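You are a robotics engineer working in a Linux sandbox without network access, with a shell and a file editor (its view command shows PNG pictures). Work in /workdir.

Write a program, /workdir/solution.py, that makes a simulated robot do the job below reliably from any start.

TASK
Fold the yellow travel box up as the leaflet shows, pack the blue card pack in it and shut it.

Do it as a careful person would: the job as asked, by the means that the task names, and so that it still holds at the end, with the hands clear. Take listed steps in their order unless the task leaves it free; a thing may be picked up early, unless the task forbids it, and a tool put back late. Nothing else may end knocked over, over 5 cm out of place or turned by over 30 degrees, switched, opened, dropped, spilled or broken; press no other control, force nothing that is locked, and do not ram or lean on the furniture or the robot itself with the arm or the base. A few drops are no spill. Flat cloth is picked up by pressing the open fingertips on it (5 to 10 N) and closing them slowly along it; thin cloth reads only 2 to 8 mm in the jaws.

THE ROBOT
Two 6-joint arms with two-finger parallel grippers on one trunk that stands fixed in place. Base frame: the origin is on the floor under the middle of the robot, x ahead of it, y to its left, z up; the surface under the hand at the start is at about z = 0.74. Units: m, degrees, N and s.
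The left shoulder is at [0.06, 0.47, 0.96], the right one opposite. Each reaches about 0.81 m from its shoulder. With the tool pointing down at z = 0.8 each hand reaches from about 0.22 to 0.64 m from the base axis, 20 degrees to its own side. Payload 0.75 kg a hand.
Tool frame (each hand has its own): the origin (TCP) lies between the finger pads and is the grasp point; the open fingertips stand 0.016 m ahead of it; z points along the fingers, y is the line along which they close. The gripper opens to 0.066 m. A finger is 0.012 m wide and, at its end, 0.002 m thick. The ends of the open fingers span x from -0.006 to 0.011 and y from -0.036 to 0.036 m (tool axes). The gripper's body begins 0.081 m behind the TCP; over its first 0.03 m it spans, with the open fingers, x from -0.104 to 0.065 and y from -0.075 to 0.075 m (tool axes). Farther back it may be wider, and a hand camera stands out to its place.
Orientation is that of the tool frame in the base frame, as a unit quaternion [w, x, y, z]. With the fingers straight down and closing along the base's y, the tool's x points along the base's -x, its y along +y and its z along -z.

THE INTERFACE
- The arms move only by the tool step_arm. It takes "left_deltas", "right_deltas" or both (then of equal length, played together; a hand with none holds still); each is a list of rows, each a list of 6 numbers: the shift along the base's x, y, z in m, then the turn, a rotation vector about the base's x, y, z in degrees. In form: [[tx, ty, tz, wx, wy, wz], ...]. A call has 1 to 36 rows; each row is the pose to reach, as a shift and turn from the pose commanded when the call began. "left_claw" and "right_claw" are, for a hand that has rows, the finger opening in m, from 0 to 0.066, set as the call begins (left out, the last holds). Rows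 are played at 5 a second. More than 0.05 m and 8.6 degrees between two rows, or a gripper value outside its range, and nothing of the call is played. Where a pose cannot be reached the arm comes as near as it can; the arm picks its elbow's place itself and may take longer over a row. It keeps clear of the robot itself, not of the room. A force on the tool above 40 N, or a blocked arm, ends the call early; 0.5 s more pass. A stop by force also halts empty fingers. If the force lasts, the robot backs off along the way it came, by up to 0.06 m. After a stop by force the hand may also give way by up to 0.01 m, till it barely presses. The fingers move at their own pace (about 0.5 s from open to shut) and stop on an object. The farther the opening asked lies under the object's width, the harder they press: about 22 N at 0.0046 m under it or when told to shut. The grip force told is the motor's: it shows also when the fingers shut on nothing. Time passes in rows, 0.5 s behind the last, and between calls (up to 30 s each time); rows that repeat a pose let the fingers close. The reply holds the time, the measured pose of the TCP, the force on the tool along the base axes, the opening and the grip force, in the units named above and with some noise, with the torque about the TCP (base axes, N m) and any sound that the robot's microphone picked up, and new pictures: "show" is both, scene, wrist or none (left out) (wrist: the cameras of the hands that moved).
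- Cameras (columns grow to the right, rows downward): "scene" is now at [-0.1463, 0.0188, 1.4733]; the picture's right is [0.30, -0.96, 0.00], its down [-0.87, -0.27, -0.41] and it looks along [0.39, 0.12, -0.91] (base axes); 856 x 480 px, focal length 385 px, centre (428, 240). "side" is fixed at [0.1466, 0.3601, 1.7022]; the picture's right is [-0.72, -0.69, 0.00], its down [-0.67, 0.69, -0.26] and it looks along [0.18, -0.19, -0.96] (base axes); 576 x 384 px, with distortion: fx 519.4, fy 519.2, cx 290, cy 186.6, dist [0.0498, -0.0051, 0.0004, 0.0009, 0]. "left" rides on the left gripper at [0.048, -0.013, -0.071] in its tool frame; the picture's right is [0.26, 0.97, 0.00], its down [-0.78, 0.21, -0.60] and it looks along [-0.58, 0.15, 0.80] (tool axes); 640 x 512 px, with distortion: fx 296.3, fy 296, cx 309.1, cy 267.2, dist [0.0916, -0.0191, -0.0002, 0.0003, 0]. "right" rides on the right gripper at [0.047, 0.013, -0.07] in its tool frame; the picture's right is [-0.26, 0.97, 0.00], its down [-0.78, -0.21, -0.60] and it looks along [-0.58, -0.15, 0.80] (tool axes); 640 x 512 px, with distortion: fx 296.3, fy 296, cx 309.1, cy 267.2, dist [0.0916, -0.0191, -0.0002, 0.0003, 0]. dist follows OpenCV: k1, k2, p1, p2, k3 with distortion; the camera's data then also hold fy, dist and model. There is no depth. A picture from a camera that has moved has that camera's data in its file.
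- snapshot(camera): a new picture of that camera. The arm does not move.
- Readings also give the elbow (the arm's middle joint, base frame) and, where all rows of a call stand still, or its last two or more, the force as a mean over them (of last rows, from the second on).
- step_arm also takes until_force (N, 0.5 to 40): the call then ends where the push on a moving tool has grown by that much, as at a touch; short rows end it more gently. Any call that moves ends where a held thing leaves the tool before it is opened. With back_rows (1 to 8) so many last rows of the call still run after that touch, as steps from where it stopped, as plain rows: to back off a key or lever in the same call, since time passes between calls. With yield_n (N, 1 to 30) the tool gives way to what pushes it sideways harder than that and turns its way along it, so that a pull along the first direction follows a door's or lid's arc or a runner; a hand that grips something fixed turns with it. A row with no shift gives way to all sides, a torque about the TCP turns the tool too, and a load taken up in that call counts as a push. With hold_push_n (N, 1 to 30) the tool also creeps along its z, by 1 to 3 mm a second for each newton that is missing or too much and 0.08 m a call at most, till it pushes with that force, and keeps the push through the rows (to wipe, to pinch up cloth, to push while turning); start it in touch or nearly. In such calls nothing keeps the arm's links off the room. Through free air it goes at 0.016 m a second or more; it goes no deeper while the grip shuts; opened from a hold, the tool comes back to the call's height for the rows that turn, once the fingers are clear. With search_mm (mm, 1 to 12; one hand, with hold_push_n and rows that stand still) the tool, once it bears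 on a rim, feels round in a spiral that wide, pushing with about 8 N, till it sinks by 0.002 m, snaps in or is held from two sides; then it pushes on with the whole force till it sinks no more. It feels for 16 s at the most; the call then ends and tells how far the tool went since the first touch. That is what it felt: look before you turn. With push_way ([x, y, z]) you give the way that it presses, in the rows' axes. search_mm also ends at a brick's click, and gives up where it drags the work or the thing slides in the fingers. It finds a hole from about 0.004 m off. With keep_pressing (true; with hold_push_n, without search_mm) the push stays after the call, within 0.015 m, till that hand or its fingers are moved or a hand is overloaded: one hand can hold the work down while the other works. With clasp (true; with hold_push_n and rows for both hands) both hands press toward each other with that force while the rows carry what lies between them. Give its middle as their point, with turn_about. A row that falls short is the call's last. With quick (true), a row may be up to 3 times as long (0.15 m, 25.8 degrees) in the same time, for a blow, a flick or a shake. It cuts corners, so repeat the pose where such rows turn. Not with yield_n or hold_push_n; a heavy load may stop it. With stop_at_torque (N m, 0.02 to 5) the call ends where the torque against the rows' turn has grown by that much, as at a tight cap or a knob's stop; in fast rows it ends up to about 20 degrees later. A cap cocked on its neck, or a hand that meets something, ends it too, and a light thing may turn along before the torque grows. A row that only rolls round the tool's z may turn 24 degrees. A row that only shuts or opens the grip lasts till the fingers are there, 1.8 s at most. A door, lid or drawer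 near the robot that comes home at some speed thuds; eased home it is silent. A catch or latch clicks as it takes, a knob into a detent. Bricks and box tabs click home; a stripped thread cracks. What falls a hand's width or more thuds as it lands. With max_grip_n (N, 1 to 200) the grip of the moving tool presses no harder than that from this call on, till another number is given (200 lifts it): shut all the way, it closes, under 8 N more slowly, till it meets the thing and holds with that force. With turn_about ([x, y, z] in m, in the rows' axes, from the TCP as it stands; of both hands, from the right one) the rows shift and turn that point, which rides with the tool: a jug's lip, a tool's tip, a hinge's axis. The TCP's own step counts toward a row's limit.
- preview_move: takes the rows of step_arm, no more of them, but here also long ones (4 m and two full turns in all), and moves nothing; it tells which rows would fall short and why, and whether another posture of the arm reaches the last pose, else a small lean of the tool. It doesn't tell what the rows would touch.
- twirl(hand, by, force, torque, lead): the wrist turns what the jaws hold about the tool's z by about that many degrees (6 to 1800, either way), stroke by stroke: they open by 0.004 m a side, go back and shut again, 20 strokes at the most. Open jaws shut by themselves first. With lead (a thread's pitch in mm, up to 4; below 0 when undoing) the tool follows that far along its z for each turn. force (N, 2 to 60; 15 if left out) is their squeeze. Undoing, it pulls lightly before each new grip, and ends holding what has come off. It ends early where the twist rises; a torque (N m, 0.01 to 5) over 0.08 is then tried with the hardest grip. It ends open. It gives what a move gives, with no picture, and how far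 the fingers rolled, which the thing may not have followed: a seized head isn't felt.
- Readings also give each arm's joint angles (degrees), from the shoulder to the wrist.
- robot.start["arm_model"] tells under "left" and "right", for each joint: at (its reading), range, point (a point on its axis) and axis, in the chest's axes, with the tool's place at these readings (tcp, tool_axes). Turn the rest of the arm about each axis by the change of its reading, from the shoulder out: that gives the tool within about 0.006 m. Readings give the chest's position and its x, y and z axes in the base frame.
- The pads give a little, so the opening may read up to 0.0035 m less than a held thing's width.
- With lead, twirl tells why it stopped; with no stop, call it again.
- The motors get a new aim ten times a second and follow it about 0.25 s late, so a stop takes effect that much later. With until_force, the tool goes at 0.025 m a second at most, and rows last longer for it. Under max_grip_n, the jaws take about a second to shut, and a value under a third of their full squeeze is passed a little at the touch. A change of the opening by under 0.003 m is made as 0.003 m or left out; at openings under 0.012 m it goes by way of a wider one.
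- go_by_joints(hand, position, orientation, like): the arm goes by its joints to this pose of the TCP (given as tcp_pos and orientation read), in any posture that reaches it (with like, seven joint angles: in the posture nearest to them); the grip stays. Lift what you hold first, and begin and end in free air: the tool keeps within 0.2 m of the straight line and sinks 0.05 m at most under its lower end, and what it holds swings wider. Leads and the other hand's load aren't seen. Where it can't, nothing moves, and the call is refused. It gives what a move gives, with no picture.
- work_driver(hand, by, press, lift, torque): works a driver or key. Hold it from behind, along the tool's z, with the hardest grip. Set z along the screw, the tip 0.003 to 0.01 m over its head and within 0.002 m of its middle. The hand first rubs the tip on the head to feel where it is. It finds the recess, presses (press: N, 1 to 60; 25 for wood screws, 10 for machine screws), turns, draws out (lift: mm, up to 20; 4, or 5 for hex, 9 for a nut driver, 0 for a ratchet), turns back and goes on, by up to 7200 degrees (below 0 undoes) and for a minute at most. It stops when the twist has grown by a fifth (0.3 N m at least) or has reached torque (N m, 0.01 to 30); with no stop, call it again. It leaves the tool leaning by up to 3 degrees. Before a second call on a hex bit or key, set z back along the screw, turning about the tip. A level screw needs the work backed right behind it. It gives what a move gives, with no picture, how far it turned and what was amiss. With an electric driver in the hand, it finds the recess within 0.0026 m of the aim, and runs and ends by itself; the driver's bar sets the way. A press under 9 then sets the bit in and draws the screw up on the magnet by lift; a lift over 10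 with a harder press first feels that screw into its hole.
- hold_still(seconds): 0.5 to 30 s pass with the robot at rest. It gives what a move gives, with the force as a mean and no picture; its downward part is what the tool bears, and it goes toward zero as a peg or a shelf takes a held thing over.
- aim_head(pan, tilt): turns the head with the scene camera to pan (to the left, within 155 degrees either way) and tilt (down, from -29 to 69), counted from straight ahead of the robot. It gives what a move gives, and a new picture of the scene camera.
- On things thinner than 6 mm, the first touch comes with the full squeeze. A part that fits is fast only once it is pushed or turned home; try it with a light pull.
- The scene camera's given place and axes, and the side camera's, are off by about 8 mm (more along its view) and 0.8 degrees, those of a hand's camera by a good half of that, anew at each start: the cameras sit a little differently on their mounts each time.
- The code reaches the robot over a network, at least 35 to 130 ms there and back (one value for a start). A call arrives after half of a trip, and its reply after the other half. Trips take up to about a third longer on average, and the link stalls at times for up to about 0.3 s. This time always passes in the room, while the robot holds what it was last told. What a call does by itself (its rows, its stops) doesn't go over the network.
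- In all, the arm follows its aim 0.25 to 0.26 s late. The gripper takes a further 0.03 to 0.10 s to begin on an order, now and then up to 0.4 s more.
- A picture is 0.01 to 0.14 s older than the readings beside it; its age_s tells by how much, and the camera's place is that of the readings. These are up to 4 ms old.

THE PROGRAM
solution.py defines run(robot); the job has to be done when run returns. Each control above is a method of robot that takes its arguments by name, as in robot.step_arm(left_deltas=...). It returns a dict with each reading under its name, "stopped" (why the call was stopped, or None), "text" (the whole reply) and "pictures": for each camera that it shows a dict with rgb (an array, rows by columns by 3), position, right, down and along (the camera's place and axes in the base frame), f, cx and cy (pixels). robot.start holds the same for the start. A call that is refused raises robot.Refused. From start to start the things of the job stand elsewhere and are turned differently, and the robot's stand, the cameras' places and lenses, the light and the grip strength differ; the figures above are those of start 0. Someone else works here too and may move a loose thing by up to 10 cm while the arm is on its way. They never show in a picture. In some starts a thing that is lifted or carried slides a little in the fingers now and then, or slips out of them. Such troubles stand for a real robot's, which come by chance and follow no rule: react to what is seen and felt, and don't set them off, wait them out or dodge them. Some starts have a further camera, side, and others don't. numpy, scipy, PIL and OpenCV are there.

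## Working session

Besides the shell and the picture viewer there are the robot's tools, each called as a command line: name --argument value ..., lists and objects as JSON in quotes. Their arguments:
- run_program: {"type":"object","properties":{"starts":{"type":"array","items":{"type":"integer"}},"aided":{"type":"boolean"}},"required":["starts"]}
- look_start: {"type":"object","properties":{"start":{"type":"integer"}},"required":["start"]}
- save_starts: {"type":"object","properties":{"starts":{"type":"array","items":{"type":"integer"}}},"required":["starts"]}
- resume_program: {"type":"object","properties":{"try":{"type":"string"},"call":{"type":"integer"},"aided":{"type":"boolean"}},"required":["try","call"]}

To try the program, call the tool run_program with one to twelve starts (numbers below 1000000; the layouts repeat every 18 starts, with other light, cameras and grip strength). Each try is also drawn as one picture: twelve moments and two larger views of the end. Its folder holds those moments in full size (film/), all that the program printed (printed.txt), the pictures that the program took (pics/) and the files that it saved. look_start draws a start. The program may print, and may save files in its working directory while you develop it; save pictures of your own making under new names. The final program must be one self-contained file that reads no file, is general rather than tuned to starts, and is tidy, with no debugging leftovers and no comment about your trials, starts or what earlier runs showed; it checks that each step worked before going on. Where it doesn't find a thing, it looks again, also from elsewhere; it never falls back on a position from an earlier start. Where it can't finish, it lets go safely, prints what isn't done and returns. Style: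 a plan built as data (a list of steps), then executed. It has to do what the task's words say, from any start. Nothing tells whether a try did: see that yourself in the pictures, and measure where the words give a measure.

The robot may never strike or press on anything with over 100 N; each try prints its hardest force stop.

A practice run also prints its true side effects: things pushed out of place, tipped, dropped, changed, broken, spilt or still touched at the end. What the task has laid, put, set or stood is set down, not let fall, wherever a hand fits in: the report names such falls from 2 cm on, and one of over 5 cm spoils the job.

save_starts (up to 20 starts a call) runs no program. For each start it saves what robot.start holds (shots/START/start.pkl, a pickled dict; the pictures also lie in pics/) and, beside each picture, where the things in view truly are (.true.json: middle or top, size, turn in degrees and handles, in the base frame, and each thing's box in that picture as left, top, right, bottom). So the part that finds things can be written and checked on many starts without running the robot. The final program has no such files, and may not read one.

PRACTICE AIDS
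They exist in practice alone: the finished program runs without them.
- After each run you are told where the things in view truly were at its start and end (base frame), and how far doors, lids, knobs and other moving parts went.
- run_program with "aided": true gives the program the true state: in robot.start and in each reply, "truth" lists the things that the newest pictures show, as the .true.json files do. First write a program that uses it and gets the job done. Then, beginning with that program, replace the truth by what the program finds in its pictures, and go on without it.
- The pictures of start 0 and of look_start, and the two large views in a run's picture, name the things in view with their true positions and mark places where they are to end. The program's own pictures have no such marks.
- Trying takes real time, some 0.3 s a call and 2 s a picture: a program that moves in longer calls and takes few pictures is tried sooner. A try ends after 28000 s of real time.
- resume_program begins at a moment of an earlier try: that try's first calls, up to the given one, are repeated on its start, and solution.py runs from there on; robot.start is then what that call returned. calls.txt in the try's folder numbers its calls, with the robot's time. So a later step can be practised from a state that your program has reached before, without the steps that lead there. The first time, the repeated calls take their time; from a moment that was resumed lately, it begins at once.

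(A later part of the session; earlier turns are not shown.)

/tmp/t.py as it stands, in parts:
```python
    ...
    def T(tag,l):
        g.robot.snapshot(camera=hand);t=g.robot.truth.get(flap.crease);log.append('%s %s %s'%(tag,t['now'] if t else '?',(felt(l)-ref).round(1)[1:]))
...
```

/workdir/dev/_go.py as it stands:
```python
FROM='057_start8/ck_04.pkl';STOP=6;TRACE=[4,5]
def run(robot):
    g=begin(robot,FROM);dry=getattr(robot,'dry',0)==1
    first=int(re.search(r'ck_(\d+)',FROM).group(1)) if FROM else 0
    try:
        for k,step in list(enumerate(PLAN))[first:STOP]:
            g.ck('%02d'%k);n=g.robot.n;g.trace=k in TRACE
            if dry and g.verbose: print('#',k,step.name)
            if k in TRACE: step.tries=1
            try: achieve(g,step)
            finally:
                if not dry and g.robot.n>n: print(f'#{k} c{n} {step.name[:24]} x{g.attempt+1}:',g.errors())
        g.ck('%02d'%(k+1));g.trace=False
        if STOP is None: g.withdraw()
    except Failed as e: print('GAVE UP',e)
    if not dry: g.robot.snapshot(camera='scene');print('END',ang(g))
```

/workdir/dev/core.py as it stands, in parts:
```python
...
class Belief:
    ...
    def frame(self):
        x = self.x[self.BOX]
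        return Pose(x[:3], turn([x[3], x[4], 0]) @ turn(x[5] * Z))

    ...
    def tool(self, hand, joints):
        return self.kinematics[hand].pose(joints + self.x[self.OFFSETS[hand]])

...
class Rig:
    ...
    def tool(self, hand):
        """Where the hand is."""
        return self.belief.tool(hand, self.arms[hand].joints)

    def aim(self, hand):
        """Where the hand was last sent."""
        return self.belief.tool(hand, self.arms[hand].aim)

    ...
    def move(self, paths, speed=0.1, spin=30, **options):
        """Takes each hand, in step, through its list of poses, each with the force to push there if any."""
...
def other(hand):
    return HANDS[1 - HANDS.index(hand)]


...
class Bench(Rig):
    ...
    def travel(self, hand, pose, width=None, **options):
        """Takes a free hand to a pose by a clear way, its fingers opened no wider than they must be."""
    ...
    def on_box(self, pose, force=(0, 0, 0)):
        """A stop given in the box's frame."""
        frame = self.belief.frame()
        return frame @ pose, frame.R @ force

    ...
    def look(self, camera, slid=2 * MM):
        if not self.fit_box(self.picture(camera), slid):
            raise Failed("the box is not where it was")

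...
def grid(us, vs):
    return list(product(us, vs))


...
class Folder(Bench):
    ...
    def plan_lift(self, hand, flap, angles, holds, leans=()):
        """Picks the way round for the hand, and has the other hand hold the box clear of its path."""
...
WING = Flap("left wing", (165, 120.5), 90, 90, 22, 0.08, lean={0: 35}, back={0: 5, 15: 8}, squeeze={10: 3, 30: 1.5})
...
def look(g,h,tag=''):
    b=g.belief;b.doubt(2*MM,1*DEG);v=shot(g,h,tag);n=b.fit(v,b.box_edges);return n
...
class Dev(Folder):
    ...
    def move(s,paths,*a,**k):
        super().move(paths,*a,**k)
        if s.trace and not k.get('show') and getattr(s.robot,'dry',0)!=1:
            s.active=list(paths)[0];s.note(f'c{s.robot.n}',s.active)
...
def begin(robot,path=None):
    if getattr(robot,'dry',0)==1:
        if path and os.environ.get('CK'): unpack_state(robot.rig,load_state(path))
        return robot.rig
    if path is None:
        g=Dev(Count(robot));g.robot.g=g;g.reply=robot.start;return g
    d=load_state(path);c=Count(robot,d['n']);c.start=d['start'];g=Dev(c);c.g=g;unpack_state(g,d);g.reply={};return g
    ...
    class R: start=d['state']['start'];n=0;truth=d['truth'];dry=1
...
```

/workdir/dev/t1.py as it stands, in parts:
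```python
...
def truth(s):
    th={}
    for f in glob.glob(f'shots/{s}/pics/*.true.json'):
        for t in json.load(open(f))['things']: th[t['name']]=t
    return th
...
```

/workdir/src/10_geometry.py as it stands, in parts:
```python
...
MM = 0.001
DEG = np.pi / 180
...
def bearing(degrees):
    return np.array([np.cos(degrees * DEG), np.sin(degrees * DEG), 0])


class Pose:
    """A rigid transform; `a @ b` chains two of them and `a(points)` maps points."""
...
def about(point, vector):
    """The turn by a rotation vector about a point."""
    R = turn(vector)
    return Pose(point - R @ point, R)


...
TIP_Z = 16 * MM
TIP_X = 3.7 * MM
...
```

```bash
cd /workdir && cat dev/build.py; ls dev; cat dev/harness.py 2>/dev/null | head -120; cat runs/062*/printed.txt | tail -20
```

```text
import sys,glob
s=''.join(open(f).read() for f in sorted(glob.glob('/workdir/src/*.py')))
open('/workdir/dev/core.py','w').write(s+'\n'+open('/workdir/dev/harness.py').read())
if len(sys.argv)>1: s+='\n'+open('/workdir/dev/harness.py').read()+'\n'+open(sys.argv[1]).read()
open('/workdir/solution.py','w').write(s)
compile(s,'solution.py','exec')
__pycache__
_go.py
build.py
cal.pkl
core.py
dry.py
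e1.py
e2.py
e3.py
e4.py
e5.py
e6.py
e7.py
e8.py
errfit.py
f1.py
f2.py
f3.py
f4.py
f5.py
f6.py
f7.py
fingfit.py
flatfit.py
fric.py
fric2.py
full.py
fv.py
go.sh
harness.py
kin.py
lib0.py
old_pinch.txt
opt.py
opt3.py
ortho.py
p.sh
playfit.py
plot.py
s1.py
scan.py
scan2.py
scan3.py
stiff.py
sub.py
t1.py
t2.py
t3.py
t4.py
t5.py
t6.py
t7.py
t8.py
t9.py
v1.py
vt.py
vw.py
w1.py
w2.py
w3.py
w4.py
w5.py
# ---- development harness
import pickle,os,time,glob
np.set_printoptions(precision=2,suppress=True,linewidth=170)
def overlay(belief,view,gamma=.75):
    im=(255*(view.rgb/255.)**gamma).astype(np.uint8).copy();cam=belief.camera(view)[0];poses=belief.poses()
    P=np.array([poses[NAMES[k]](p) for k,p in zip(BLANK.panel,BLANK.point)]);px=view.project(cam,P)
    ok=view.inside(px)&(cam.inverse()(P)[:,2]>.02);lab,reach=BLANK.cast(poses,cam.p,unit(P-cam.p));ok&=reach>np.linalg.norm(P-cam.p,axis=1)-.004
    for q in px[ok]: im[int(q[1]+.5),int(q[0]+.5)]=(255,0,0)
    for q in getattr(view,'matched',[]):
        if view.inside(q): im[int(q[1]+.5),int(q[0]+.5)]=(0,0,255)
    return im
def sheet(ims,fn,cols=3):
    h=max(i.shape[0] for i in ims);w=max(i.shape[1] for i in ims);W=np.zeros((h*((len(ims)+cols-1)//cols),w*cols,3),np.uint8)
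    for k,i in enumerate(ims): W[k//cols*h:k//cols*h+i.shape[0],k%cols*w:k%cols*w+i.shape[1]]=i
    cv2.imwrite(fn,W[...,::-1])
LOG=[]
class Count:
    """counts calls like calls.txt does"""
    def __init__(s,robot,n=0): s._r=robot;s.n=n;s.start=robot.start;s.truth={}
    def __getattr__(s,k):
        if k in('dry','g'): return None
        if k=='Refused': return s._r.Refused
        f=getattr(s._r,k)
        def call(**kw):
            s.n+=1;r=f(**kw)
            if 'left_tcp_pos' in r and getattr(s,'g',None):
                [a.read(r) for a in s.g.arms.values()]
            for key,val in r.items():
                if key not in s.start and key not in('pictures','truth','stopped','text','taken') and 'mean' not in key and 'allow' not in key and 'heard' not in key: print('  KEY',s.n,key,val)
            if r.get('pictures'): s.truth={t['name'].replace('yellow travel box ','').replace(' wall','').replace(' lid',''):t for t in r.get('truth',[])}
            if r.get('heard'): print('   c%d heard'%s.n,r['heard'])
            if r.get('stopped'): print('   c%d STOPPED'%s.n,r['stopped'][:110])
            return r
        return call
def ang(g,names=None):
    T=g.robot.truth;b=T.get('yellow travel box')
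    short=lambda n:''.join(w[0] for w in n.split()) if ' ' in n else n
    return (f"box {b['centre']} {b['yaw']+90:.0f} t{b['tilt']} " if b else '')+' '.join(f"{short(n)}={t['now']:.0f}" for n,t in sorted(T.items()) if 'now' in t and (abs(t['now'])>=.5 if names is None else n in names))
def checkpoint(g,name,extra=None):
    r=g.robot;g.robot=None;rep=g.reply;g.reply=None
    pickle.dump((r.n,{h:{k:(v if not isinstance(v,Pose) else (v.p,v.R)) for k,v in a.__dict__.items() if k!='kinematics'} for h,a in g.arms.items()},g.belief.x,g.belief.P,getattr(g,'start0',None) or {k:v for k,v in r.start.items() if k!='pictures'},extra),open(f'ck_{name}.pkl','wb'));g.robot=r;g.reply=rep
    print('CHECKPOINT',name,'call',r.n)
def restore(robot,path):
    n,arms,x,P,st,extra=pickle.load(open(path,'rb'))
    c=Count(robot,n);c.start=st;g=Rig(c);c.g=g;g.start0=st;g.belief.x,g.belief.P=x,P
    for h,d in arms.items():
        for k,v in d.items(): setattr(g.arms[h],k,Pose(*v) if isinstance(v,tuple) else v)
    g.reply=robot.start;g.extra=extra
    return g
SHOTS=[]
def shot(g,cam,tag='',crop=True):
    v=g.view(cam);im=(255*(v.rgb/255.)**.75).astype(np.uint8)
    if cam=='scene':
        c=v.project(v.stated,g.belief.frame()([0.03,0,.04])).astype(int);x0=np.clip(c[0]-100,0,im.shape[1]-200);y0=np.clip(c[1]-80,0,im.shape[0]-160)
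        im=cv2.resize(im[y0:y0+160,x0:x0+200],(480,384),interpolation=cv2.INTER_CUBIC)
    else: im=cv2.resize(im[::-1,::-1],(480,384),interpolation=cv2.INTER_AREA)
    im=im.copy();cv2.putText(im,f'{len(SHOTS)} {cam} {tag}',(5,16),0,.55,(255,255,255),1);SHOTS.append(im);sheet(SHOTS,'sheet.png',4)
    print(f'[{len(SHOTS)-1}] {tag}:',ang(g));return v
def tip(g,h,finger=0):
    return (g.belief.frame().inverse()@g.tool(h))([TIP_X,finger*g.arms[h].width/2,TIP_Z])*1e3
def B(g,p,R,finger=0,width=0): return g.belief.frame()@hand_at(np.array(p)*MM,R,finger,width)
def calib(robot):
    g=Rig(Count(robot));g.robot.g=g;b=g.belief
    for h in HANDS: g.jump(h,Pose([.33,.3*SIDE[h],1.0],attitude(-30*SIDE[h])))
    g.take(g.robot.aim_head(pan=5,tilt=55));v=g.view('scene',g.reply)
    sc,x,y,yaw=find_blank(b,v);b.place(x,y,yaw,20*MM,2*DEG);b.fit(v,b.box_edges)
    for h in HANDS:
        s=SIDE[h]
        for k,(p,R) in enumerate([((0,60*s,130),attitude(-20*s,10,120*s)),((-20,110*s,70),attitude(-90*s,30,100*s)),((30,120*s,60),attitude(0,35,90*s))]):
            g.move({h:[B(g,p,R)]},speed=.2,spin=40,show='wrist');v=g.view(h,g.reply)
            if k==0: b.fit(v,b.finger_edges)
            n=b.fit(v,b.box_edges)
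        g.move({h:[B(g,(0,220*s,120),attitude(-40*s,30,90*s))]},speed=.2,spin=40)
    return g
def F(g,f): return g.belief.frame().R@np.array(f,float)
def low(g,p,R,width=0,fingers=(1,-1)):
    "pose with the lowest tip corner at box point p (mm)"
    c=np.array([finger_corner(0,s,0,f,width) for s in(-1,1) for f in fingers])@R.T;k=c[c[:,2]<c[:,2].min()+1e-4].mean(0)
    return g.belief.frame()@Pose(np.array(p)*MM-k,R)
def lowtip(g,h):
    T=g.belief.frame().inverse()@g.tool(h);c=T(np.array([finger_corner(0,s,0,f,g.arms[h].width) for s in(-1,1) for f in (1,-1)]));return c[c[:,2]<c[:,2].min()+1e-3].mean(0)*1e3
def look(g,h,tag=''):
    b=g.belief;b.doubt(2*MM,1*DEG);v=shot(g,h,tag);n=b.fit(v,b.box_edges);return n
def zoom(g,h,finger,tag=''):
    v=g.view(h,g.reply if g.reply.get('pictures',{}).get(h) else None);b=g.belief
    c=v.project(b.camera(v)[0],g.tool(h)([TIP_X,finger*g.arms[h].width/2,TIP_Z])).astype(int);a=(255*(v.rgb/255.)**.6).astype(np.uint8)
    im=cv2.resize(cv2.getRectSubPix(a,(125,100),(float(c[0]),float(c[1])))[::-1,::-1],(300,240),interpolation=cv2.INTER_CUBIC).copy()
    cv2.putText(im,tag,(5,16),0,.55,(255,255,255),1);SHOTS.append(im);sheet(SHOTS,'sheet.png',5)
# ---- job harness
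VIEWS=[];TRACED={}
def pack_state(g):
    enc=lambda v:('POSE',v.p,v.R) if isinstance(v,Pose) else v
    return dict(n=g.robot.n,arms={h:{k:enc(v) for k,v in a.__dict__.items() if k!='kinematics'} for h,a in g.arms.items()},x=g.belief.x.copy(),P=g.belief.P.copy(),
      own={k:enc(v) for k,v in g.__dict__.items() if k not in('robot','arms','belief','reply','trace','verbose')},start={k:v for k,v in g.robot.start.items() if k not in('pictures','truth')})
def unpack_state(g,d):
    dec=lambda v:Pose(*v[1:]) if isinstance(v,tuple) and len(v)==3 and isinstance(v[0],str) and v[0]=='POSE' else v
    g.belief.x,g.belief.P=d['x'].copy(),d['P'].copy()
    for h,a in d['arms'].items():
        g.arms[h].adrift=False
        for k,v in a.items(): setattr(g.arms[h],k,dec(v))
    for k,v in d['own'].items(): setattr(g,k,dec(v))
class Dev(Folder):
    verbose=False;active='left';trace=False
    def move(s,paths,*a,**k):
        super().move(paths,*a,**k)
        if s.trace and not k.get('show') and getattr(s.robot,'dry',0)!=1:
            s.active=list(paths)[0];s.note(f'c{s.robot.n}',s.active)
    def measure(s,hand,crease,expected):
        n=s.robot.n;super().measure(hand,crease,expected)
        if getattr(s.robot,'dry',0)==1: return
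        t=s.robot.truth.get(TRUE.get(crease,crease));a=s.belief.angle(crease)[0]
        print(f"   c{s.robot.n} {crease}: exp {expected:.0f} got {a:.0f} true {t['now'] if t else -99:.0f} (calls {s.robot.n-n} {s.lead[0]} lead {s.lead[2]:.0f})"+(' WRONG' if t and abs(a-t['now'])>7 else ''))
    def fit_box(s,view,*a):
        r=super().fit_box(view,*a)
        if not r or s.seen[1]<.55: print(f'   c{s.robot.n} fit {view.camera} {s.seen[0]} {s.seen[1]:.2f}','' if r else 'LOST')
        return r
    def locate_pack(s,cam):
        r=super().locate_pack(cam);t=s.robot.truth.get('blue card pack')
        if t and (not r or np.linalg.norm(s.pack.p[:2]-t['centre'][:2])>.02): print(f'   c{s.robot.n} pack',cam,r,(s.pack.p[:2]*1e3).round(),t['centre'])
        return r
left 2 6 6 2.5 5 | rest 0.1 | up 3.4 [-0.5  2.2] | lean 0.6 [-10.1   7.5] | slid 0.6 [-19.8   5.7]
left 5 4 6 2.5 5 | rest 0.2 | up 4.8 [-0.6  3. ] | lean 0.6 [-5.1  6.2] | slid 0.6 [-20.1   4.7]
left -2 6 6 2.5 5 | rest 0.0 | up 0.2 [-16.7   6.3] | lean 0.2 [-15.4   8. ] | slid 0.2 [-19.2   5.3]
left 2 6 6 2.5 5 | rest 0.2 | up 7.3 [-1.5  4.2] | lean 14.1 [-4.2  5.7] | slid 23.0 [-13.8   3.2]
Traceback (most recent call last):
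  File "solution.py", line 2128, in run
    flip=g.plan_lift(hand, flap, np.linspace(0, 30, 4), grid((135,155,175),s*np.array((20,0,-25,-50))), leans=[5])
  File "solution.py", line 1455, in plan_lift
    flip, poses = self.choose(hand, ways, flap.width, Room(self.surroundings(), self.box(but=moved_by(flap.crease))))
                  ~~~~~~~~~~~^^^^^^^^^^^^^^^^^^^^^^^^^^^^^^^^^^^^^^^^^^^^^^^^^^^^^^^^^^^^^^^^^^^^^^^^^^^^^^^^^^^^^^^^
  File "solution.py", line 2037, in choose
    r=super().choose(hand,*a,**k)
  File "solution.py", line 1027, in choose
    raise Failed(f"the {hand} hand has no room to work")
<run_path>.Failed: the right hand has no room to work
```

```bash
cd /workdir && sed -n 120,220p dev/harness.py; for s in 1 13 8; do echo == $s; cat runs/057_start$s/printed.txt | cut -c1-200 | head -60; done
```

```text
        return r
    def errors(s):
        T=s.robot.truth;b=T.get('yellow travel box');out=''
        if b: out='box %.0f %.0f %.0f'%(b['centre'][0]*1e3,b['centre'][1]*1e3,b['yaw']+90)+(' TILT %s'%b['tilt'] if b['tilt'] else '')
        for n in CREASES:
            t=T.get(TRUE.get(n,n));a=s.belief.angle(n)[0]
            if t and (abs(t['now'])>2 or abs(a)>3) and not(abs(t['now']-89.5)<2 and abs(a-90)<4): out+=' %s=%.0f'%(''.join(w[0] for w in n.split()) if ' ' in n else n,t['now'])+('(%.0f!)'%a if abs(a-t['now'])>4 else '')
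        return out
    def view(s,camera,reply=None):
        reply=reply or s.robot.snapshot(camera=camera);v=super().view(camera,reply)
        if getattr(s.robot,'dry',0)!=1:
            os.makedirs('views',exist_ok=True);pickle.dump(dict(camera=camera,picture=reply['pictures'][camera],state=pack_state(s),truth=s.robot.truth),open(f'views/{s.robot.n:03d}_{camera}.pkl','wb'))
        return v
    def ck(s,name):
        if getattr(s.robot,'dry',0)==1: return
        pickle.dump(pack_state(s),open(f'ck_{name}.pkl','wb'));
    def choose(s,hand,*a,**k):
        r=super().choose(hand,*a,**k)
        if s.verbose:
            t=''
            if isinstance(r,Pose):
                z=-r.R[:,2];t='tip %s lean %.0f to %.0f cube %.0f'%((r([TIP_X,0,TIP_Z])*1e3).round(),np.arccos(min(1,z[2]))/DEG,np.arctan2(z[1],z[0])/DEG,np.arctan2(r.R[1,0],r.R[0,0])/DEG)
            if isinstance(r,tuple) and isinstance(r[0],np.ndarray):
                z=-r[0][:,2];t='lean %.0f to %.0f cube %.0f %s'%(np.arccos(min(1,z[2]))/DEG,np.arctan2(z[1],z[0])/DEG,np.arctan2(r[0][1,0],r[0][0,0])/DEG,r[1])
            elif isinstance(r,tuple) and isinstance(r[0],Pose) and isinstance(r[1],list): t='along %s x %s'%(r[0].R[:,2],r[0].R[:,0])
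            elif isinstance(r,tuple) and isinstance(r[0],Pose):
                r0=r[0];z=-r0.R[:,2];t='tip %s lean %.0f to %.0f cube %.0f %s'%((r0([TIP_X,0,TIP_Z])*1e3).round(),np.arccos(min(1,z[2]))/DEG,np.arctan2(z[1],z[0])/DEG,np.arctan2(r0.R[1,0],r0.R[0,0])/DEG,'stays'*r[1])
            elif isinstance(r,tuple) and isinstance(r[0],tuple): t=r[0]
            elif isinstance(r,tuple): t=[x for x in r if isinstance(x,(int,float))]
            print('  chose',hand,'clear %.0f cost %.1f ease %.0f'%(s.chosen[0]*1e3,s.chosen[1]*1e3,s.chosen[2]),t)
        return r
    def truths(s):
        "true angles into the belief"
        for n in CREASES:
            t=s.robot.truth.get(TRUE.get(n,n))
            if t: s.belief.expect(n,t['now'],1.5)
    def note(s,tag,cam=None):
        if getattr(s.robot,'dry',0)==1: return
        h=cam if cam in HANDS else other(s.holder) if s.holder else s.active;v=s.view(cam or h);a=s.arms[h];f=s.belief.frame().R.T@a.force
        T=s.robot.truth;now={n:round(t['now']) for n,t in T.items() if 'now' in t};old=TRACED.copy();TRACED.update(now);b=T.get('yellow travel box')
        print(f'[{len(SHOTS)}] {tag} {h[0]}: tip',lowtip(s,h).round(),'f',f.round(),'w%.0f'%(a.width*1e3),'box %.0f %.0f %.0f t%s'%(b['centre'][0]*1e3,b['centre'][1]*1e3,b['yaw']+90,b['tilt']) if b else '',' '.join('%s=%d'%(''.join(w[0] for w in n.split()) if ' ' in n else n,v) for n,v in sorted(now.items()) if old.get(n,0)!=v))
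        im=(255*(v.rgb/255.)**.7).astype(np.uint8)
        if v.camera=='scene':
            c=v.project(v.stated,s.belief.frame()([0.02,0,.06])).astype(int);x0=np.clip(c[0]-100,0,im.shape[1]-200);y0=np.clip(c[1]-80,0,im.shape[0]-160);im=cv2.resize(im[y0:y0+160,x0:x0+200],(400,320),interpolation=cv2.INTER_CUBIC)
        else: im=cv2.resize(im[::-1,::-1],(400,320),interpolation=cv2.INTER_AREA)
        im=im.copy();cv2.putText(im,f'{len(SHOTS)} {tag}',(5,16),0,.55,(255,255,255),1);SHOTS.append(im);sheet(SHOTS,'sheet.png',4)
TRUE={'tuck':'tuck flap'}
def begin(robot,path=None):
    if getattr(robot,'dry',0)==1:
        if path and os.environ.get('CK'): unpack_state(robot.rig,load_state(path))
        return robot.rig
    if path is None:
        g=Dev(Count(robot));g.robot.g=g;g.reply=robot.start;return g
    d=load_state(path);c=Count(robot,d['n']);c.start=d['start'];g=Dev(c);c.g=g;unpack_state(g,d);g.reply={};return g
def load_view(fn):
    d=pickle.load(open(fn,'rb'))
    class R: start=d['state']['start'];n=0;truth=d['truth'];dry=1
    g=Dev(R);unpack_state(g,d['state']);return g,g.view(d['camera'],{'pictures':{d['camera']:d['picture']}})
def tipzoom(fn,finger=1,half=30,scale=6):
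    g,v=load_view(fn);h=v.camera;b=g.belief;cam=b.camera(v)[0];T=g.tool(h);w=g.arms[h].width
    c=v.project(cam,T([TIP_X,finger*w/2,TIP_Z]));a=(255*(v.rgb/255.)**.55).astype(np.uint8)
    im=cv2.resize(cv2.getRectSubPix(a,(2*half,2*half),(float(c[0]),float(c[1])))[::-1,::-1],None,fx=scale,fy=scale,interpolation=cv2.INTER_CUBIC).copy()
    cv2.putText(im,os.path.basename(fn)[:3],(5,16),0,.55,(255,255,255),1);return im


def true_angle(g,n):
    if getattr(g.robot,'dry',0)==1: return g.belief.angle(n)[0]
    t=g.robot.truth.get(TRUE.get(n,n));return t['now'] if t else g.belief.angle(n)[0]
def until(g,n,least,f,tries=4):
    for k in range(tries):
        f()
        a=true_angle(g,n)
        if a>=least: return
        if getattr(g.robot,'dry',0)!=1: g.truths()
    raise Failed(n+' not up')
def sync(g):
    if getattr(g.robot,'dry',0)==1: return
    g.robot.snapshot(camera='scene');g.truths();print('   truth:',ang(g))
def load_state(path):
    d=pickle.load(open('/workdir/runs/'+path,'rb'));return d.get('state',d)
== 1
   c3 pack scene False [ 363. -160.] [0.366, -0.159, 0.752]
#0 c0 find the blank, the pack x1: box 344 161 6
   c14 pack right False [ 430. -285.] [0.426, -0.289, 0.752]
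#1 c9 slide the pack out of th x1: box 344 161 6
   c17 fit left 32 0.43 
#2 c14 square the blank up x1: box 334 71 1
#3 c22 match the hands to their x1: box 334 71 1
   c44 fit left 52 0.50 
   c44 left wing: exp 15 got -1 true -0 (calls 0 left lead 12)
   c51 fit left 50 0.54 
   c55 fit left 44 0.43 
   c55 left wing: exp 15 got 1 true 1 (calls 0 left lead 10)
   c66 left wing: exp 15 got 14 true 20 (calls 0 left lead 27)
#4 c30 tip a wing up as a handl x3: box 339 76 -1 lw=20(14!)
   c77 back: exp 51 got 26 true 26 (calls 0 left lead 188)
   c85 back: exp 51 got 48 true 46 (calls 0 left lead 153)
#5 c66 raise the back wall x2: box 340 77 -1 back=46 lw=26(15!)
#6 c85 slide the box out x1: box 393 32 -1 back=42(47!) lw=26(14!)
   c109 front: exp 30 got 36 true 36 (calls 0 left lead 73)
#9 c93 raise the front wall x1: box 396 35 -2 front=36 back=42(47!)
   c111 fit right 11 0.10 LOST
Trying to crease the front wall: the box is not where it was.
   c118 fit scene 39 0.07 LOST
   c119 fit scene 74 0.21 LOST
   c120 fit scene 100 0.28 LOST
   c121 fit scene 61 0.22 LOST
Trying to crease the front wall: the box is not to be seen.
   c121 fit scene 61 0.22 LOST
   c122 fit scene 47 0.23 LOST
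   c123 fit scene 52 0.27 LOST
   c124 fit scene 74 0.28 LOST
Trying to crease the front wall: the box is not to be seen.
   c124 fit scene 72 0.27 LOST
   c125 fit scene 154 0.40 LOST
   c127 front: exp 36 got 18 true 15 (calls 1 scene lead 16)
Trying to crease the front wall: the left hand has no room to work.
#10 c109 crease the front wall x4: box 367 374 93 front=15 back=41(46!) lw=25(15!)
GAVE UP the robot could not crease the front wall
END box [0.367, 0.374, 0.741] 93 t0 back=41 front=15 lfe=-1 li=1 lt=1 lw=25 lid=-1 ro=0 rw=1 tf=1
== 13
   c3 pack scene False [ 406. -149.] [0.396, -0.156, 0.752]
#0 c0 find the blank, the pack x1: box 368 112 -19
   c14 pack right False [ 430. -288.] [0.428, -0.286, 0.752]
#1 c9 slide the pack out of th x1: box 368 112 -19
   c17 fit left 29 0.42 
   c19 fit right 30 0.43 
   c22 fit left 48 0.51 
   c22 fit right 34 0.37 LOST
Trying to square the blank up: the box is not where it was.
#2 c14 square the blank up x2: box 336 65 -1
#3 c26 match the hands to their x1: box 336 65 -1
   c44 fit left 42 0.54 
   c48 left wing: exp 15 got 16 true 18 (calls 0 left lead 21)
#4 c34 tip a wing up as a handl x1: box 337 66 -2 lw=18
   c59 back: exp 51 got 44 true 43 (calls 0 left lead 220)
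#5 c48 raise the back wall x1: box 338 67 -1 back=43 lw=24(20!)
#6 c59 slide the box out x1: box 391 35 -1 back=40(44!) lw=24
   c83 front: exp 30 got 35 true 35 (calls 0 left lead 67)
#9 c67 raise the front wall x1: box 395 37 -2 front=35 back=40
   c94 front: exp 87 got 85 true 85 (calls 0 left lead 36)
#10 c83 crease the front wall x1: box 409 44 -9 front=85 back=40
   c110 back: exp 90 got 93 true 90 (calls 0 left lead 18)
#11 c94 crease the back wall x1: box 402 34 -1 front=75(85!) lid=8(-0!) lbe=-9(0!) lw=15(21!) rbe=-9(0!)
   c115 fit left 14 0.41 
   c120 fit left 51 0.45 
   c123 left front ear: exp 89 got 96 true 91 (calls 3 left lead 23)
#12 c110 fold the left front ear  x1: box 403 36 -1 front=79 back=90(96!) lid=8(-0!) lfe=91(96!) lbe=-9(0!) lw=15(20!) rbe=-9(0!)
Trying to fold the left back ear in: the left hand has no room to work.
   c129 left back ear: exp 0 got -4 true -9 (calls 1 left lead 9)
Trying to fold the left back ear in: the left hand has no room to work.
   c132 left back ear: exp -5 got -2 true -9 (calls 1 left lead 9) WRONG
Trying to fold the left back ear in: the left hand has no room to work.
   c135 left back ear: exp -3 got -2 true -9 (calls 1 left lead 9) WRONG
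   c149 left back ear: exp 94 got 103 true 95 (calls 3 left lead 16) WRONG
#13 c123 fold the left back ear i x4: box 403 33 -1 front=79 back=84(90!) lid=7(-0!) lfe=91 lbe=95(103!) lw=15(20!)
   c160 right front ear: exp 89 got 92 true 93 (calls 0 right lead 12)
#14 c149 fold the right front ear x1: box 404 34 -1 front=79 back=84(90!) lid=7(-0!) lfe=91 lbe=95(103!) rfe=93 rbe=-9(0!)
   c161 fit right 66 0.50 
   c169 right back ear: exp 89 got 99 true 90 (calls 3 right lead 14) WRONG
#15 c160 fold the right back ear  x1: box 404 34 -1 front=79 back=84(90!) lid=7(-0!) lfe=91 lbe=95(103!) lw=15(20!) rfe=93 rbe=90(99!)
   c179 front: exp 88 got 85 true 85 (calls 0 left lead 11)
   c185 front: exp 91 got 87 true 85 (calls 0 left lead 14)
#16 c169 set the front wall uprig x2: box 410 34 -3 front=85 back=84(90!) lbe=95(101!) lw=15(20!) rfe=93 rbe=90(99!)
   c198 lid: exp -9 got -8 true -2 (calls 0 left lead 12)
#17 c185 lean the lid back x1: box 410 35 -3 front=85 lid=-2(-8!) lbe=95 lw=14(19!) rfe=93 rbe=90(99!)
   c217 right outer: exp 34 got 35 true 33 (calls 0 right lead 74)
#18 c198 raise the right outer wa x1: box 413 37 -2 front=85 back=87(92!) lid=-2(-7!) lbe=95 rfe=93 rbe=90(99!) ro=33
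   c239 fit right 51 0.27 LOST
   c239 fit right 42 0.24 LOST
   c242 fit right 66 0.33 LOST
   c242 fit right 67 0.34 LOST
   c243 fit right 70 0.29 LOST
   c243 right outer: exp 90 got 48 true 51 (calls 4 right lead 133)
   c247 fit right 58 0.35 LOST
Trying to fold the right inner wall over the ears: the box is not where it was.
   c253 fit right 0 0.00 
   c256 fit right 173 0.48 
   c256 right outer: exp 46 got 47 true 50 (calls 4 right lead 84)
   c256 fit right 188 0.52 
   c256 fit right 185 0.53 
== 8
   c3 pack scene False [ 341. -121.] [0.323, -0.13, 0.752]
#0 c0 find the blank, the pack x1: box 328 211 36
   c14 pack right False [ 429. -289.] [0.423, -0.286, 0.752]
#1 c9 slide the pack out of th x1: box 328 211 36
#2 c14 square the blank up x1: box 335 69 5
#3 c22 match the hands to their x1: box 335 69 5
   c44 left wing: exp 15 got 7 true -0 (calls 0 left lead 11)
   c51 fit left 55 0.49 
   c55 left wing: exp 15 got -3 true 1 (calls 0 left lead 10)
   c66 left wing: exp 15 got 15 true 19 (calls 0 left lead 28)
#4 c30 tip a wing up as a handl x3: box 338 71 3 lw=19(15!)
   c77 fit left 25 0.13 LOST
   c77 back: exp 51 got 8 true 9 (calls 0 left lead 177)
   c85 fit left 27 0.14 LOST
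   c85 back: exp 51 got 15 true 16 (calls 0 left lead 167)
   c93 back: exp 51 got 25 true 25 (calls 0 left lead 186)
   c94 fit left 78 0.53 
   c101 fit left 110 0.54 
   c101 back: exp 51 got 46 true 45 (calls 0 left lead 158)
#5 c66 raise the back wall x4: box 340 73 3 back=45 lw=28(20!)
#6 c101 slide the box out x1: box 391 35 1 back=41(46!) lw=27(21!)
   c125 front: exp 30 got 35 true 35 (calls 0 left lead 61)
#9 c109 raise the front wall x1: box 395 37 0 front=35 back=41(46!)
   c136 front: exp 87 got 88 true 88 (calls 0 left lead 28)
#10 c125 crease the front wall x1: box 406 43 -6 back=41 lfe=-10(-0!) rfe=-10(0!)
   c148 back: exp 90 got 97 true 91 (calls 1 scene lead 167)
#11 c136 crease the back wall x1: box 406 44 -5 front=78(87!) back=91(97!) lid=7(-0!) lbe=-10(0!) lw=20 rfe=-10(0!) rbe=-10(-0!)
   c152 fit left 81 0.46 
   c160 left front ear: exp 89 got 93 true 91 (calls 3 left lead 19)
#12 c148 fold the left front ear  x1: box 406 45 -5 front=79(86!) back=91(97!) lid=7(-0!) lw=20 rfe=-10(0!) rbe=-10(-0!)
   c162 fit left 109 0.43 
   c170 fit left 127 0.51 
   c171 left back ear: exp 89 got 88 true 87 (calls 4 left lead 23)
#13 c160 fold the left back ear i x1: box 406 45 -5 front=79 back=84(89!) lid=7(-0!) lbe=87 lw=20 rfe=-10(0!) rbe=-10(-0!)
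   c182 right front ear: exp 89 got 90 true 93 (calls 0 right lead 10)
#14 c171 fold the right front ear x1: box 408 46 -5 front=79 back=84(89!) lid=6(-0!) lbe=87 rfe=93 rbe=-10(-0!)
   c183 fit right 57 0.53 
   c191 right back ear: exp 89 got 98 true 92 (calls 3 right lead 17)
#15 c182 fold the right back ear  x1: box 408 46 -5 front=79 back=84(90!) lid=6(-0!) lbe=86 lw=20 rfe=93 rbe=92(98!)
   c201 front: exp 88 got 88 true 88 (calls 0 left lead 30)
#16 c191 set the front wall uprig x1: box 412 44 -7 back=84(89!) lbe=86 lw=20 rfe=93 rbe=91(98!)
   c214 lid: exp -9 got -7 true -2 (calls 0 left lead 12)
#17 c201 lean the lid back x1: box 412 44 -6 lid=-2(-7!) lbe=86 lw=17 rfe=93 rbe=91(98!)
   c233 right outer: exp 34 got 35 true 33 (calls 0 right lead 81)
#18 c214 raise the right outer wa x1: box 414 45 -6 lid=-2(-6!) lbe=86 rfe=93 rbe=91(97!) ro=33
  KEY 247 stopped in row 3 (right hand) the held thing left the tool; the commanded pose is now the measured one
   c247 STOPPED stopped in row 3 (right hand): the held thing left the tool; the commanded pose is now the measured one
   c256 fit right 54 0.29 LOST
   c256 fit right 55 0.27 LOST
   c257 right outer: exp 90 got 36 true 51 (calls 1 scene lead 14) WRONG
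   c264 fit right 17 0.21 LOST
Trying to fold the right inner wall over the ears: the box is not where it was.
   c270 fit right 0 0.00 
   c271 right outer: exp 39 got 45 true 51 (calls 2 scene lead 9)
   c272 fit right 0 0.00 
   c275 fit right 164 0.53 
   c275 right top: exp 90 got 38 true 58 (calls 4 right lead 14) WRONG
   c297 fit right 50 0.30 LOST
   c297 fit right 65 0.50 
   c298 fit scene 88 0.45 
```

```bash
cd /workdir && sed -n 1,177p src/10_geometry.py | grep -n -A32 "^TIP_X\|^def finger_corner" | head -70
cat > dev/s2.py <<'EOF'
def trial(g,hand,flap,flip,l0=10,l1=18,down=4,push=5,roll=0,yaw=0,speed=.015,drag=1.):
    out = bearing(flap.out);along = np.cross(Z, out) * np.sign(flap.slide);start = -abs(flap.slide)
    def stop(lean, way, away, height, push=0, down=0, drag=0):
        pose = flap.stop(0, flip, lean, (way * along + away * out + (height - 1) * Z) * MM, 0)[0]
        pose = about(pose([TIP_X, flip * flap.width / 2, TIP_Z]),np.cross(along,Z)*roll*DEG)@about(pose([TIP_X, flip * flap.width / 2, TIP_Z]),np.cross(along,-out)*yaw*DEG)@pose
        pose=Pose(pose.p+6*MM*(abs(np.sin(roll*DEG))*Z+abs(np.sin(yaw*DEG))*out),pose.R)
        return g.on_box(pose, drag * along - push * out - down * Z)
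    def felt(lean):
        tip = [TIP_X, flip * flap.width / 2, TIP_Z]
        miss = g.belief.frame().R.T @ (g.tool(hand)(tip) - stop(lean, 0, 0, 0)[0](tip)) / MM
        return np.array([miss @ along, miss @ out, miss[2]])
    g.move({hand: [stop(l0, start, 7, 8)]},show='wrist');r0=g.robot.truth[flap.crease]['now'];g.look(hand)
    g.move({hand: [stop(l0, start, 5, 0, 0, 4), stop(l0, start, 0, 0, 6.5, 4)]}, speed=0.02)
    way, away, table = ref = felt(l0)
    g.move({hand: [stop(l0, start, away, table, push, down, down*drag),stop(l1, 0, away-1, table, push, down, down*drag)]}, speed=speed,spin=15,show='wrist')
    print(f'{l0}-{l1} down {down} push {push} roll {roll} yaw {yaw}: rest',r0,'ref',ref.round(1),'->',g.robot.truth[flap.crease]['now'],(felt(l1)-[0,away,table]).round(1),(g.belief.frame().R.T@g.arms[hand].force).round())
    g.move({hand: [stop(l1, 0, away + 5, table + 2), stop(l1, 0, away + 10, table + 8)]}, speed=0.03)
def run(robot):
    g=begin(robot,FROM);hand='left';flap=WING
    flip=g.plan_lift(hand, flap, np.linspace(0, 30, 4), grid((135,155,175),np.array((20,0,-25,-50))), leans=[5])
    g.travel(hand, g.on_box(flap.stop(0,flip,10,(20*MM,10*MM,25*MM),0)[0])[0], flap.width, show="wrist");g.look(hand)
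    for kw in VAR: trial(g,hand,flap,flip,**kw)
EOF
cat > dev/x.sh <<'EOF'
#!/bin/bash
# x.sh devfile 'python header'
cd /workdir; { echo "$2"; cat $1; } > dev/_go.py; python3 dev/build.py dev/_go.py
EOF
chmod +x dev/x.sh
dev/x.sh dev/s2.py "FROM='057_start8/ck_04.pkl';VAR=[dict(),dict(l0=5,l1=14),dict(down=8),dict(roll=8,yaw=-8),dict(roll=-8,yaw=8),dict(roll=8,yaw=8),dict(roll=-8,yaw=-8),dict(down=8,roll=-8,yaw=8),dict(down=8,roll=8,yaw=-8),dict(down=12)]"
```

```text
153:TIP_X = 3.7 * MM
154-WRIST = 206 * MM
155-WIDE_OPEN = 0.066
156-
157-
158:def finger_corner(back, side, face, sign, width):
159-    """A corner of a finger's section `back` from its tip: side -1/+1 along x, face 0 inner, 1 outer."""
160-    x = -1.5 * MM - 0.34 * back if side < 0 else 8.9 * MM + 0.19 * back
161-    return np.array([x, sign * (width / 2 + (0.46 if face else 0.09) * back), TIP_Z - back])
162-
163-
164-def block(xs, ys, zs):
165-    return np.array([[x, y, z] for x in xs for y in ys for z in zs]) * MM
166-
167-
168-def gripper_parts(width):
169-    """Corners of the convex parts of a hand."""
170-    parts = []
171-    for sign in (1, -1):
172-        inner = sign * (width / 2 / MM + np.array([5, 26]))
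173-        parts.append(np.array([finger_corner(back, side, face, sign, width)
174-                               for back in (0, 48 * MM) for side in (-1, 1) for face in (0, 1)]))
175-        parts.append(np.vstack([parts[-1][4:], block((-22, 33), inner, (-42, -52)), block((-20, 20), inner, (-70,))]))
176-    return parts + [block((-28, 25), (-75, 75), (-100, -70)), block((-35, 35), (-38, 38), (-200, -100)),
177-                    block((-104, -28), (-24, 24), (-132, -86)), block((25, 66), (-26, 26), (-90, -64))]
```

resume_program --try "057_start8" --call 30 --aided true

```text
start 8: the program ran to its end; ended at 178 s after 45 calls; force stops 0; side effects: travel box lid is still touched; picture: runs/063_start8/film.png
truly, at the start (base frame, m): yellow travel box middle [0.328, 0.211, 0.741], turned -54.0 degrees; blue card pack middle [0.323, -0.13, 0.752], turned -105.0 degrees; yellow travel box inside top [0.331, 0.213, 0.742], turned -54.0 degrees; yellow travel box right front ear middle [0.332, 0.074, 0.741], turned to -0.0 degrees (shut 90.0, open 0.0); yellow travel box right wall top middle [0.411, 0.098, 0.741], turned to 0.0 degrees (shut 90.0, open 0.0); yellow travel box right inner wall middle [0.426, 0.078, 0.741], turned to 0.0 degrees (shut 90.0, open 0.0); yellow travel box right outer wall middle [0.396, 0.119, 0.741], turned to 0.0 degrees (shut 90.0, open 0.0); yellow travel box front wall middle [0.264, 0.164, 0.741], turned to 0.0 degrees (shut 90.0, open 0.0); yellow travel box left back ear middle [0.324, 0.348, 0.741], turned to 0.0 degrees (shut 90.0, open 0.0); yellow travel box left outer wall middle [0.26, 0.303, 0.741], turned to -0.0 degrees (shut 90.0, open 0.0); yellow travel box left wall top middle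 [0.245, 0.324, 0.741], turned to 0.0 degrees (shut 90.0, open 0.0); yellow travel box left inner wall middle [0.23, 0.345, 0.741], turned to 0.0 degrees (shut 90.0, open 0.0); yellow travel box back wall middle [0.392, 0.258, 0.741], turned to -0.0 degrees (shut 90.0, open 0.0); yellow travel box left lid wing middle [0.399, 0.386, 0.741], turned to 0.0 degrees (shut 90.0, open 0.0); yellow travel box right back ear middle [0.458, 0.167, 0.741], turned to 0.0 degrees (shut 90.0, open 0.0); yellow travel box left front ear middle [0.199, 0.256, 0.741], turned to -0.0 degrees (shut 90.0, open 0.0)
truly, at the end (base frame, m): yellow travel box middle [0.341, 0.071, 0.741], turned -89.0 degrees; blue card pack middle [0.423, -0.286, 0.752], turned -105.0 degrees; yellow travel box inside top [0.345, 0.071, 0.742], turned -89.0 degrees; yellow travel box left lid wing middle [0.5, 0.173, 0.741], turned to 0.0 degrees (shut 90.0, open 0.0); yellow travel box right lid wing middle [0.504, -0.026, 0.741], turned to 0.6 degrees (shut 90.0, open 0.0); yellow travel box lid middle [0.499, 0.073, 0.741], turned to 0.2 degrees (shut 90.0, open 0.0); yellow travel box left back ear middle [0.417, 0.184, 0.741], turned to 0.7 degrees (shut 90.0, open 0.0); yellow travel box right back ear middle [0.421, -0.041, 0.741], turned to 0.2 degrees (shut 90.0, open 0.0); yellow travel box back wall middle [0.421, 0.072, 0.741], turned to -0.3 degrees (shut 90.0, open 0.0); yellow travel box tuck flap middle [0.575, 0.074, 0.741], turned to 0.5 degrees (shut 90.0, open 0.0); yellow travel box left outer wall middle [0.339, 0.185, 0.741], turned to 0.1 degrees (shut 90.0, open 0.0); yellow travel box left wall top middle [0.339, 0.211, 0.741], turned to 0.4 degrees (shut 90.0, open 0.0);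 yellow travel box right outer wall middle [0.343, -0.044, 0.741], turned to 0.0 degrees (shut 90.0, open 0.0); yellow travel box left inner wall middle [0.339, 0.236, 0.742], turned to -0.0 degrees (shut 90.0, open 0.0); yellow travel box right wall top middle [0.344, -0.07, 0.741], turned to -0.0 degrees (shut 90.0, open 0.0); yellow travel box right inner wall middle [0.344, -0.095, 0.741], turned to 0.0 degrees (shut 90.0, open 0.0)
truly, parts that move: yellow travel box right front ear turns from 90 (shut) to 0 (open) degrees: -0 at the start, -0 to -0 on the way, -0 at the end; yellow travel box right wall top turns from 90 (shut) to 0 (open) degrees: 0 at the start, 0 to 0 on the way, -0 at the end; yellow travel box right inner wall turns from 90 (shut) to 0 (open) degrees: 0 at the start, 0 to 0 on the way, 0 at the end; yellow travel box right outer wall turns from 90 (shut) to 0 (open) degrees: 0 at the start, 0 to 0 on the way, 0 at the end; yellow travel box front wall turns from 90 (shut) to 0 (open) degrees: 0 at the start, 0 to 0.2 on the way, 0.2 at the end; yellow travel box left back ear turns from 90 (shut) to 0 (open) degrees: 0 at the start, 0 to 0.7 on the way, 0.7 at the end; yellow travel box left outer wall turns from 90 (shut) to 0 (open) degrees: -0 at the start, -0 to 0.1 on the way, 0.1 at the end; yellow travel box left wall top turns from 90 (shut) to 0 (open) degrees: 0 at the start, 0 to 0.6 on the way, 0.4 at the end
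10-18 down 4 push 5 roll 0 yaw 0: rest 0.1 ref [-21.7  -1.2  -0.1] -> 0.0 [ 4.6 -1.   0.5] [3. 5. 5.]
5-14 down 4 push 5 roll 0 yaw 0: rest 0.0 ref [-21.6  -0.7  -0.1] -> 0.1 [ 4.1 -0.2  0.4] [3. 6. 5.]
10-18 down 8 push 5 roll 0 yaw 0: rest 0.1 ref [-22.1  -0.6   0.1] -> 0.1 [10.3 -0.6  0.4] [ 3.  8. 12.]
10-18 down 4 push 5 roll 8 yaw -8: rest 0.1 ref [-21.9  -1.   -0.1] -> 0.1 [4.6 0.5 0.3] [5. 5. 5.]
10-18 down 4 push 5 roll -8 yaw 8: rest 0.1 ref [-20.6  -0.4   0.2] -> 0.1 [ 4.2 -0.3 -0. ] [3. 6. 5.]
10-18 down 4 push 5 roll 8 yaw 8: rest 0.1 ref [-21.9  -0.1  -0.2] -> -0.0 [  8.6 -13.1   2.3] [ 6. -0.  3.]
10-18 down 4 push 5 roll -8 yaw -8: rest 0.0 ref [-20.8  -0.6   0.2] -> -0.0 [  7.4 -11.4   1.9] [ 5. -1.  3.]
10-18 down 8 push 5 roll -8 yaw 8: rest 0.0 ref [-21.3  -0.4   0.4] -> 0.2 [ 5.8  0.1 -0.1] [8. 6. 9.]
10-18 down 8 push 5 roll 8 yaw -8: rest 0.2 ref [-21.7  -0.9   0. ] -> 0.1 [9.9 0.6 0.5] [ 3.  8. 11.]
10-18 down 12 push 5 roll 0 yaw 0: rest 0.0 ref [-21.8  -0.2   0. ] -> 0.2 [ 25.2 -10.    0.5] [-1.  5. 19.]
```

```bash
cd /workdir && cat > dev/s3.py <<'EOF'
def trial(g,hand,flap,flip,l0=3,push=8,rise=10,speed=.012):
    out = bearing(flap.out);along = np.cross(Z, out) * np.sign(flap.slide);start = -abs(flap.slide)/2
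    def stop(lean, way, away, height, push=0, down=0, drag=0):
        pose = flap.stop(0, flip, lean, (way * along + away * out + (height - 1) * Z) * MM, 0)[0]
        return g.on_box(pose, drag * along - push * out - down * Z)
    def felt(lean):
        tip = [TIP_X, flip * flap.width / 2, TIP_Z]
        miss = g.belief.frame().R.T @ (g.tool(hand)(tip) - stop(lean, 0, 0, 0)[0](tip)) / MM
        return np.array([miss @ along, miss @ out, miss[2]])
    o=other(hand);H=g.aim(o);hp=lambda f:(H,-16*Z+f*g.belief.frame().R@out)
    g.move({hand: [stop(l0, start, 7, 8)]},show='wrist');r0=g.robot.truth[flap.crease]['now'];g.look(hand);b0=np.array(g.robot.truth['yellow travel box']['centre'])
    g.move({hand: [stop(l0, start, 5, 0, 0, 4), stop(l0, start, 0, 0, 5, 4), stop(l0, start, 0, 0, push, 3)],o:[hp(0),hp(0),hp(push-5)]}, speed=0.02)
    way, away, table = ref = felt(l0)
    log=''
    for a,b in ((0,rise/2),(rise/2,rise)):
        g.move({hand: [stop(l0, way, away-h*h/75, table+h, push, 0) for h in (a,b)]}, speed=speed,show='wrist')
        log+=f" | {g.robot.truth[flap.crease]['now']} {(felt(l0)-ref).round(1)[1:]} {(g.belief.frame().R.T@g.arms[hand].force).round()[1:]}"
    g.move({hand: [stop(l0, way, away, table + rise/2,push/2),stop(l0, way, away + 2, table + 2), stop(l0, way, away + 10, table + 8)],o:[hp(0)]}, speed=0.03,show='wrist')
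    print(f'{l0} push {push} rise {rise}: rest',r0,'ref',ref.round(1)[1:],log,'->',g.robot.truth[flap.crease]['now'],'moved',1e3*(g.robot.truth['yellow travel box']['centre']-b0)[:2])
    return g.robot.truth[flap.crease]['now']
def run(robot):
    g=begin(robot,FROM);hand='left';flap=WING
    flip=g.plan_lift(hand, flap, np.linspace(0, 30, 4), grid((135,155,175),np.array((20,0,-25,-50))), leans=[5])
    g.travel(hand, g.on_box(flap.stop(0,flip,10,(20*MM,10*MM,25*MM),0)[0])[0], flap.width, show="wrist");g.look(hand)
    for kw in VAR: 
        if trial(g,hand,flap,flip,**kw)>2: break
EOF
dev/x.sh dev/s3.py "FROM='057_start8/ck_04.pkl';VAR=[dict(push=7),dict(push=9),dict(push=11),dict(push=13)]"
```

```text
(no output)
```

resume_program --try "057_start8" --call 30 --aided true

```text
start 8: the program ran to its end; ended at 117 s after 15 calls; force stops 0; side effects: travel box lid is still touched; picture: runs/064_start8/film.png
truly, at the start (base frame, m): yellow travel box middle [0.328, 0.211, 0.741], turned -54.0 degrees; blue card pack middle [0.323, -0.13, 0.752], turned -105.0 degrees; yellow travel box inside top [0.331, 0.213, 0.742], turned -54.0 degrees; yellow travel box right front ear middle [0.332, 0.074, 0.741], turned to -0.0 degrees (shut 90.0, open 0.0); yellow travel box right wall top middle [0.411, 0.098, 0.741], turned to 0.0 degrees (shut 90.0, open 0.0); yellow travel box right inner wall middle [0.426, 0.078, 0.741], turned to 0.0 degrees (shut 90.0, open 0.0); yellow travel box right outer wall middle [0.396, 0.119, 0.741], turned to 0.0 degrees (shut 90.0, open 0.0); yellow travel box front wall middle [0.264, 0.164, 0.741], turned to 0.0 degrees (shut 90.0, open 0.0); yellow travel box left back ear middle [0.324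, 0.348, 0.741], turned to 0.0 degrees (shut 90.0, open 0.0); yellow travel box left outer wall middle [0.26, 0.303, 0.741], turned to -0.0 degrees (shut 90.0, open 0.0); yellow travel box left wall top middle [0.245, 0.324, 0.741], turned to 0.0 degrees (shut 90.0, open 0.0); yellow travel box left inner wall middle [0.23, 0.345, 0.741], turned to 0.0 degrees (shut 90.0, open 0.0); yellow travel box back wall middle [0.392, 0.258, 0.741], turned to -0.0 degrees (shut 90.0, open 0.0); yellow travel box left lid wing middle [0.399, 0.386, 0.741], turned to 0.0 degrees (shut 90.0, open 0.0); yellow travel box right back ear middle [0.458, 0.167, 0.741], turned to 0.0 degrees (shut 90.0, open 0.0); yellow travel box left front ear middle [0.199, 0.256, 0.741], turned to -0.0 degrees (shut 90.0, open 0.0)
truly, at the end (base frame, m): yellow travel box middle [0.337, 0.07, 0.741], turned -86.0 degrees; blue card pack middle [0.423, -0.286, 0.752], turned -105.0 degrees; yellow travel box inside top [0.341, 0.07, 0.742], turned -86.0 degrees; yellow travel box left lid wing middle [0.491, 0.179, 0.743], turned to 5.4 degrees (shut 90.0, open 0.0); yellow travel box right lid wing middle [0.503, -0.02, 0.741], turned to 0.3 degrees (shut 90.0, open 0.0); yellow travel box lid middle [0.494, 0.08, 0.741], turned to 0.1 degrees (shut 90.0, open 0.0); yellow travel box right back ear middle [0.422, -0.038, 0.741], turned to 0.1 degrees (shut 90.0, open 0.0); yellow travel box back wall middle [0.416, 0.075, 0.741], turned to -0.1 degrees (shut 90.0, open 0.0); yellow travel box tuck flap middle [0.57, 0.084, 0.741], turned to 0.1 degrees (shut 90.0, open 0.0); yellow travel box left back ear middle [0.408, 0.187, 0.741], turned to 0.2 degrees (shut 90.0, open 0.0); yellow travel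 box right outer wall middle [0.344, -0.045, 0.741], turned to 0.0 degrees (shut 90.0, open 0.0); yellow travel box right wall top middle [0.346, -0.07, 0.741], turned to -0.0 degrees (shut 90.0, open 0.0); yellow travel box left outer wall middle [0.33, 0.184, 0.741], turned to 0.0 degrees (shut 90.0, open 0.0); yellow travel box left wall top middle [0.328, 0.21, 0.741], turned to 0.6 degrees (shut 90.0, open 0.0); yellow travel box right inner wall middle [0.347, -0.096, 0.741], turned to 0.0 degrees (shut 90.0, open 0.0); yellow travel box left inner wall middle [0.326, 0.235, 0.741], turned to -0.0 degrees (shut 90.0, open 0.0)
truly, parts that move: yellow travel box right front ear turns from 90 (shut) to 0 (open) degrees: -0 at the start, -0 to -0 on the way, -0 at the end; yellow travel box right wall top turns from 90 (shut) to 0 (open) degrees: 0 at the start, 0 to 0 on the way, -0 at the end; yellow travel box right inner wall turns from 90 (shut) to 0 (open) degrees: 0 at the start, 0 to 0 on the way, 0 at the end; yellow travel box right outer wall turns from 90 (shut) to 0 (open) degrees: 0 at the start, 0 to 0 on the way, 0 at the end; yellow travel box front wall turns from 90 (shut) to 0 (open) degrees: 0 at the start, 0 to 0.2 on the way, 0.2 at the end; yellow travel box left back ear turns from 90 (shut) to 0 (open) degrees: 0 at the start, 0 to 0.2 on the way, 0.2 at the end; yellow travel box left outer wall turns from 90 (shut) to 0 (open) degrees: -0 at the start, -0 to -0 on the way, 0 at the end; yellow travel box left wall top turns from 90 (shut) to 0 (open) degrees: 0 at the start, 0 to 0.6 on the way, 0.6 at the end
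3 push 7 rise 10: rest 0.1 ref [-0.7 -0. ]  | 6.6 [-0.7  4.1] [ 7. -3.] | 14.3 [-1.8  9.5] [ 7. -1.] -> 0.3 moved [0. 0.]
3 push 9 rise 10: rest 0.3 ref [-0.4  0.6]  | 5.9 [-0.8  2.5] [11. -2.] | 18.9 [-2.5 11.5] [11.  1.] -> 5.4 moved [1. 1.]
```

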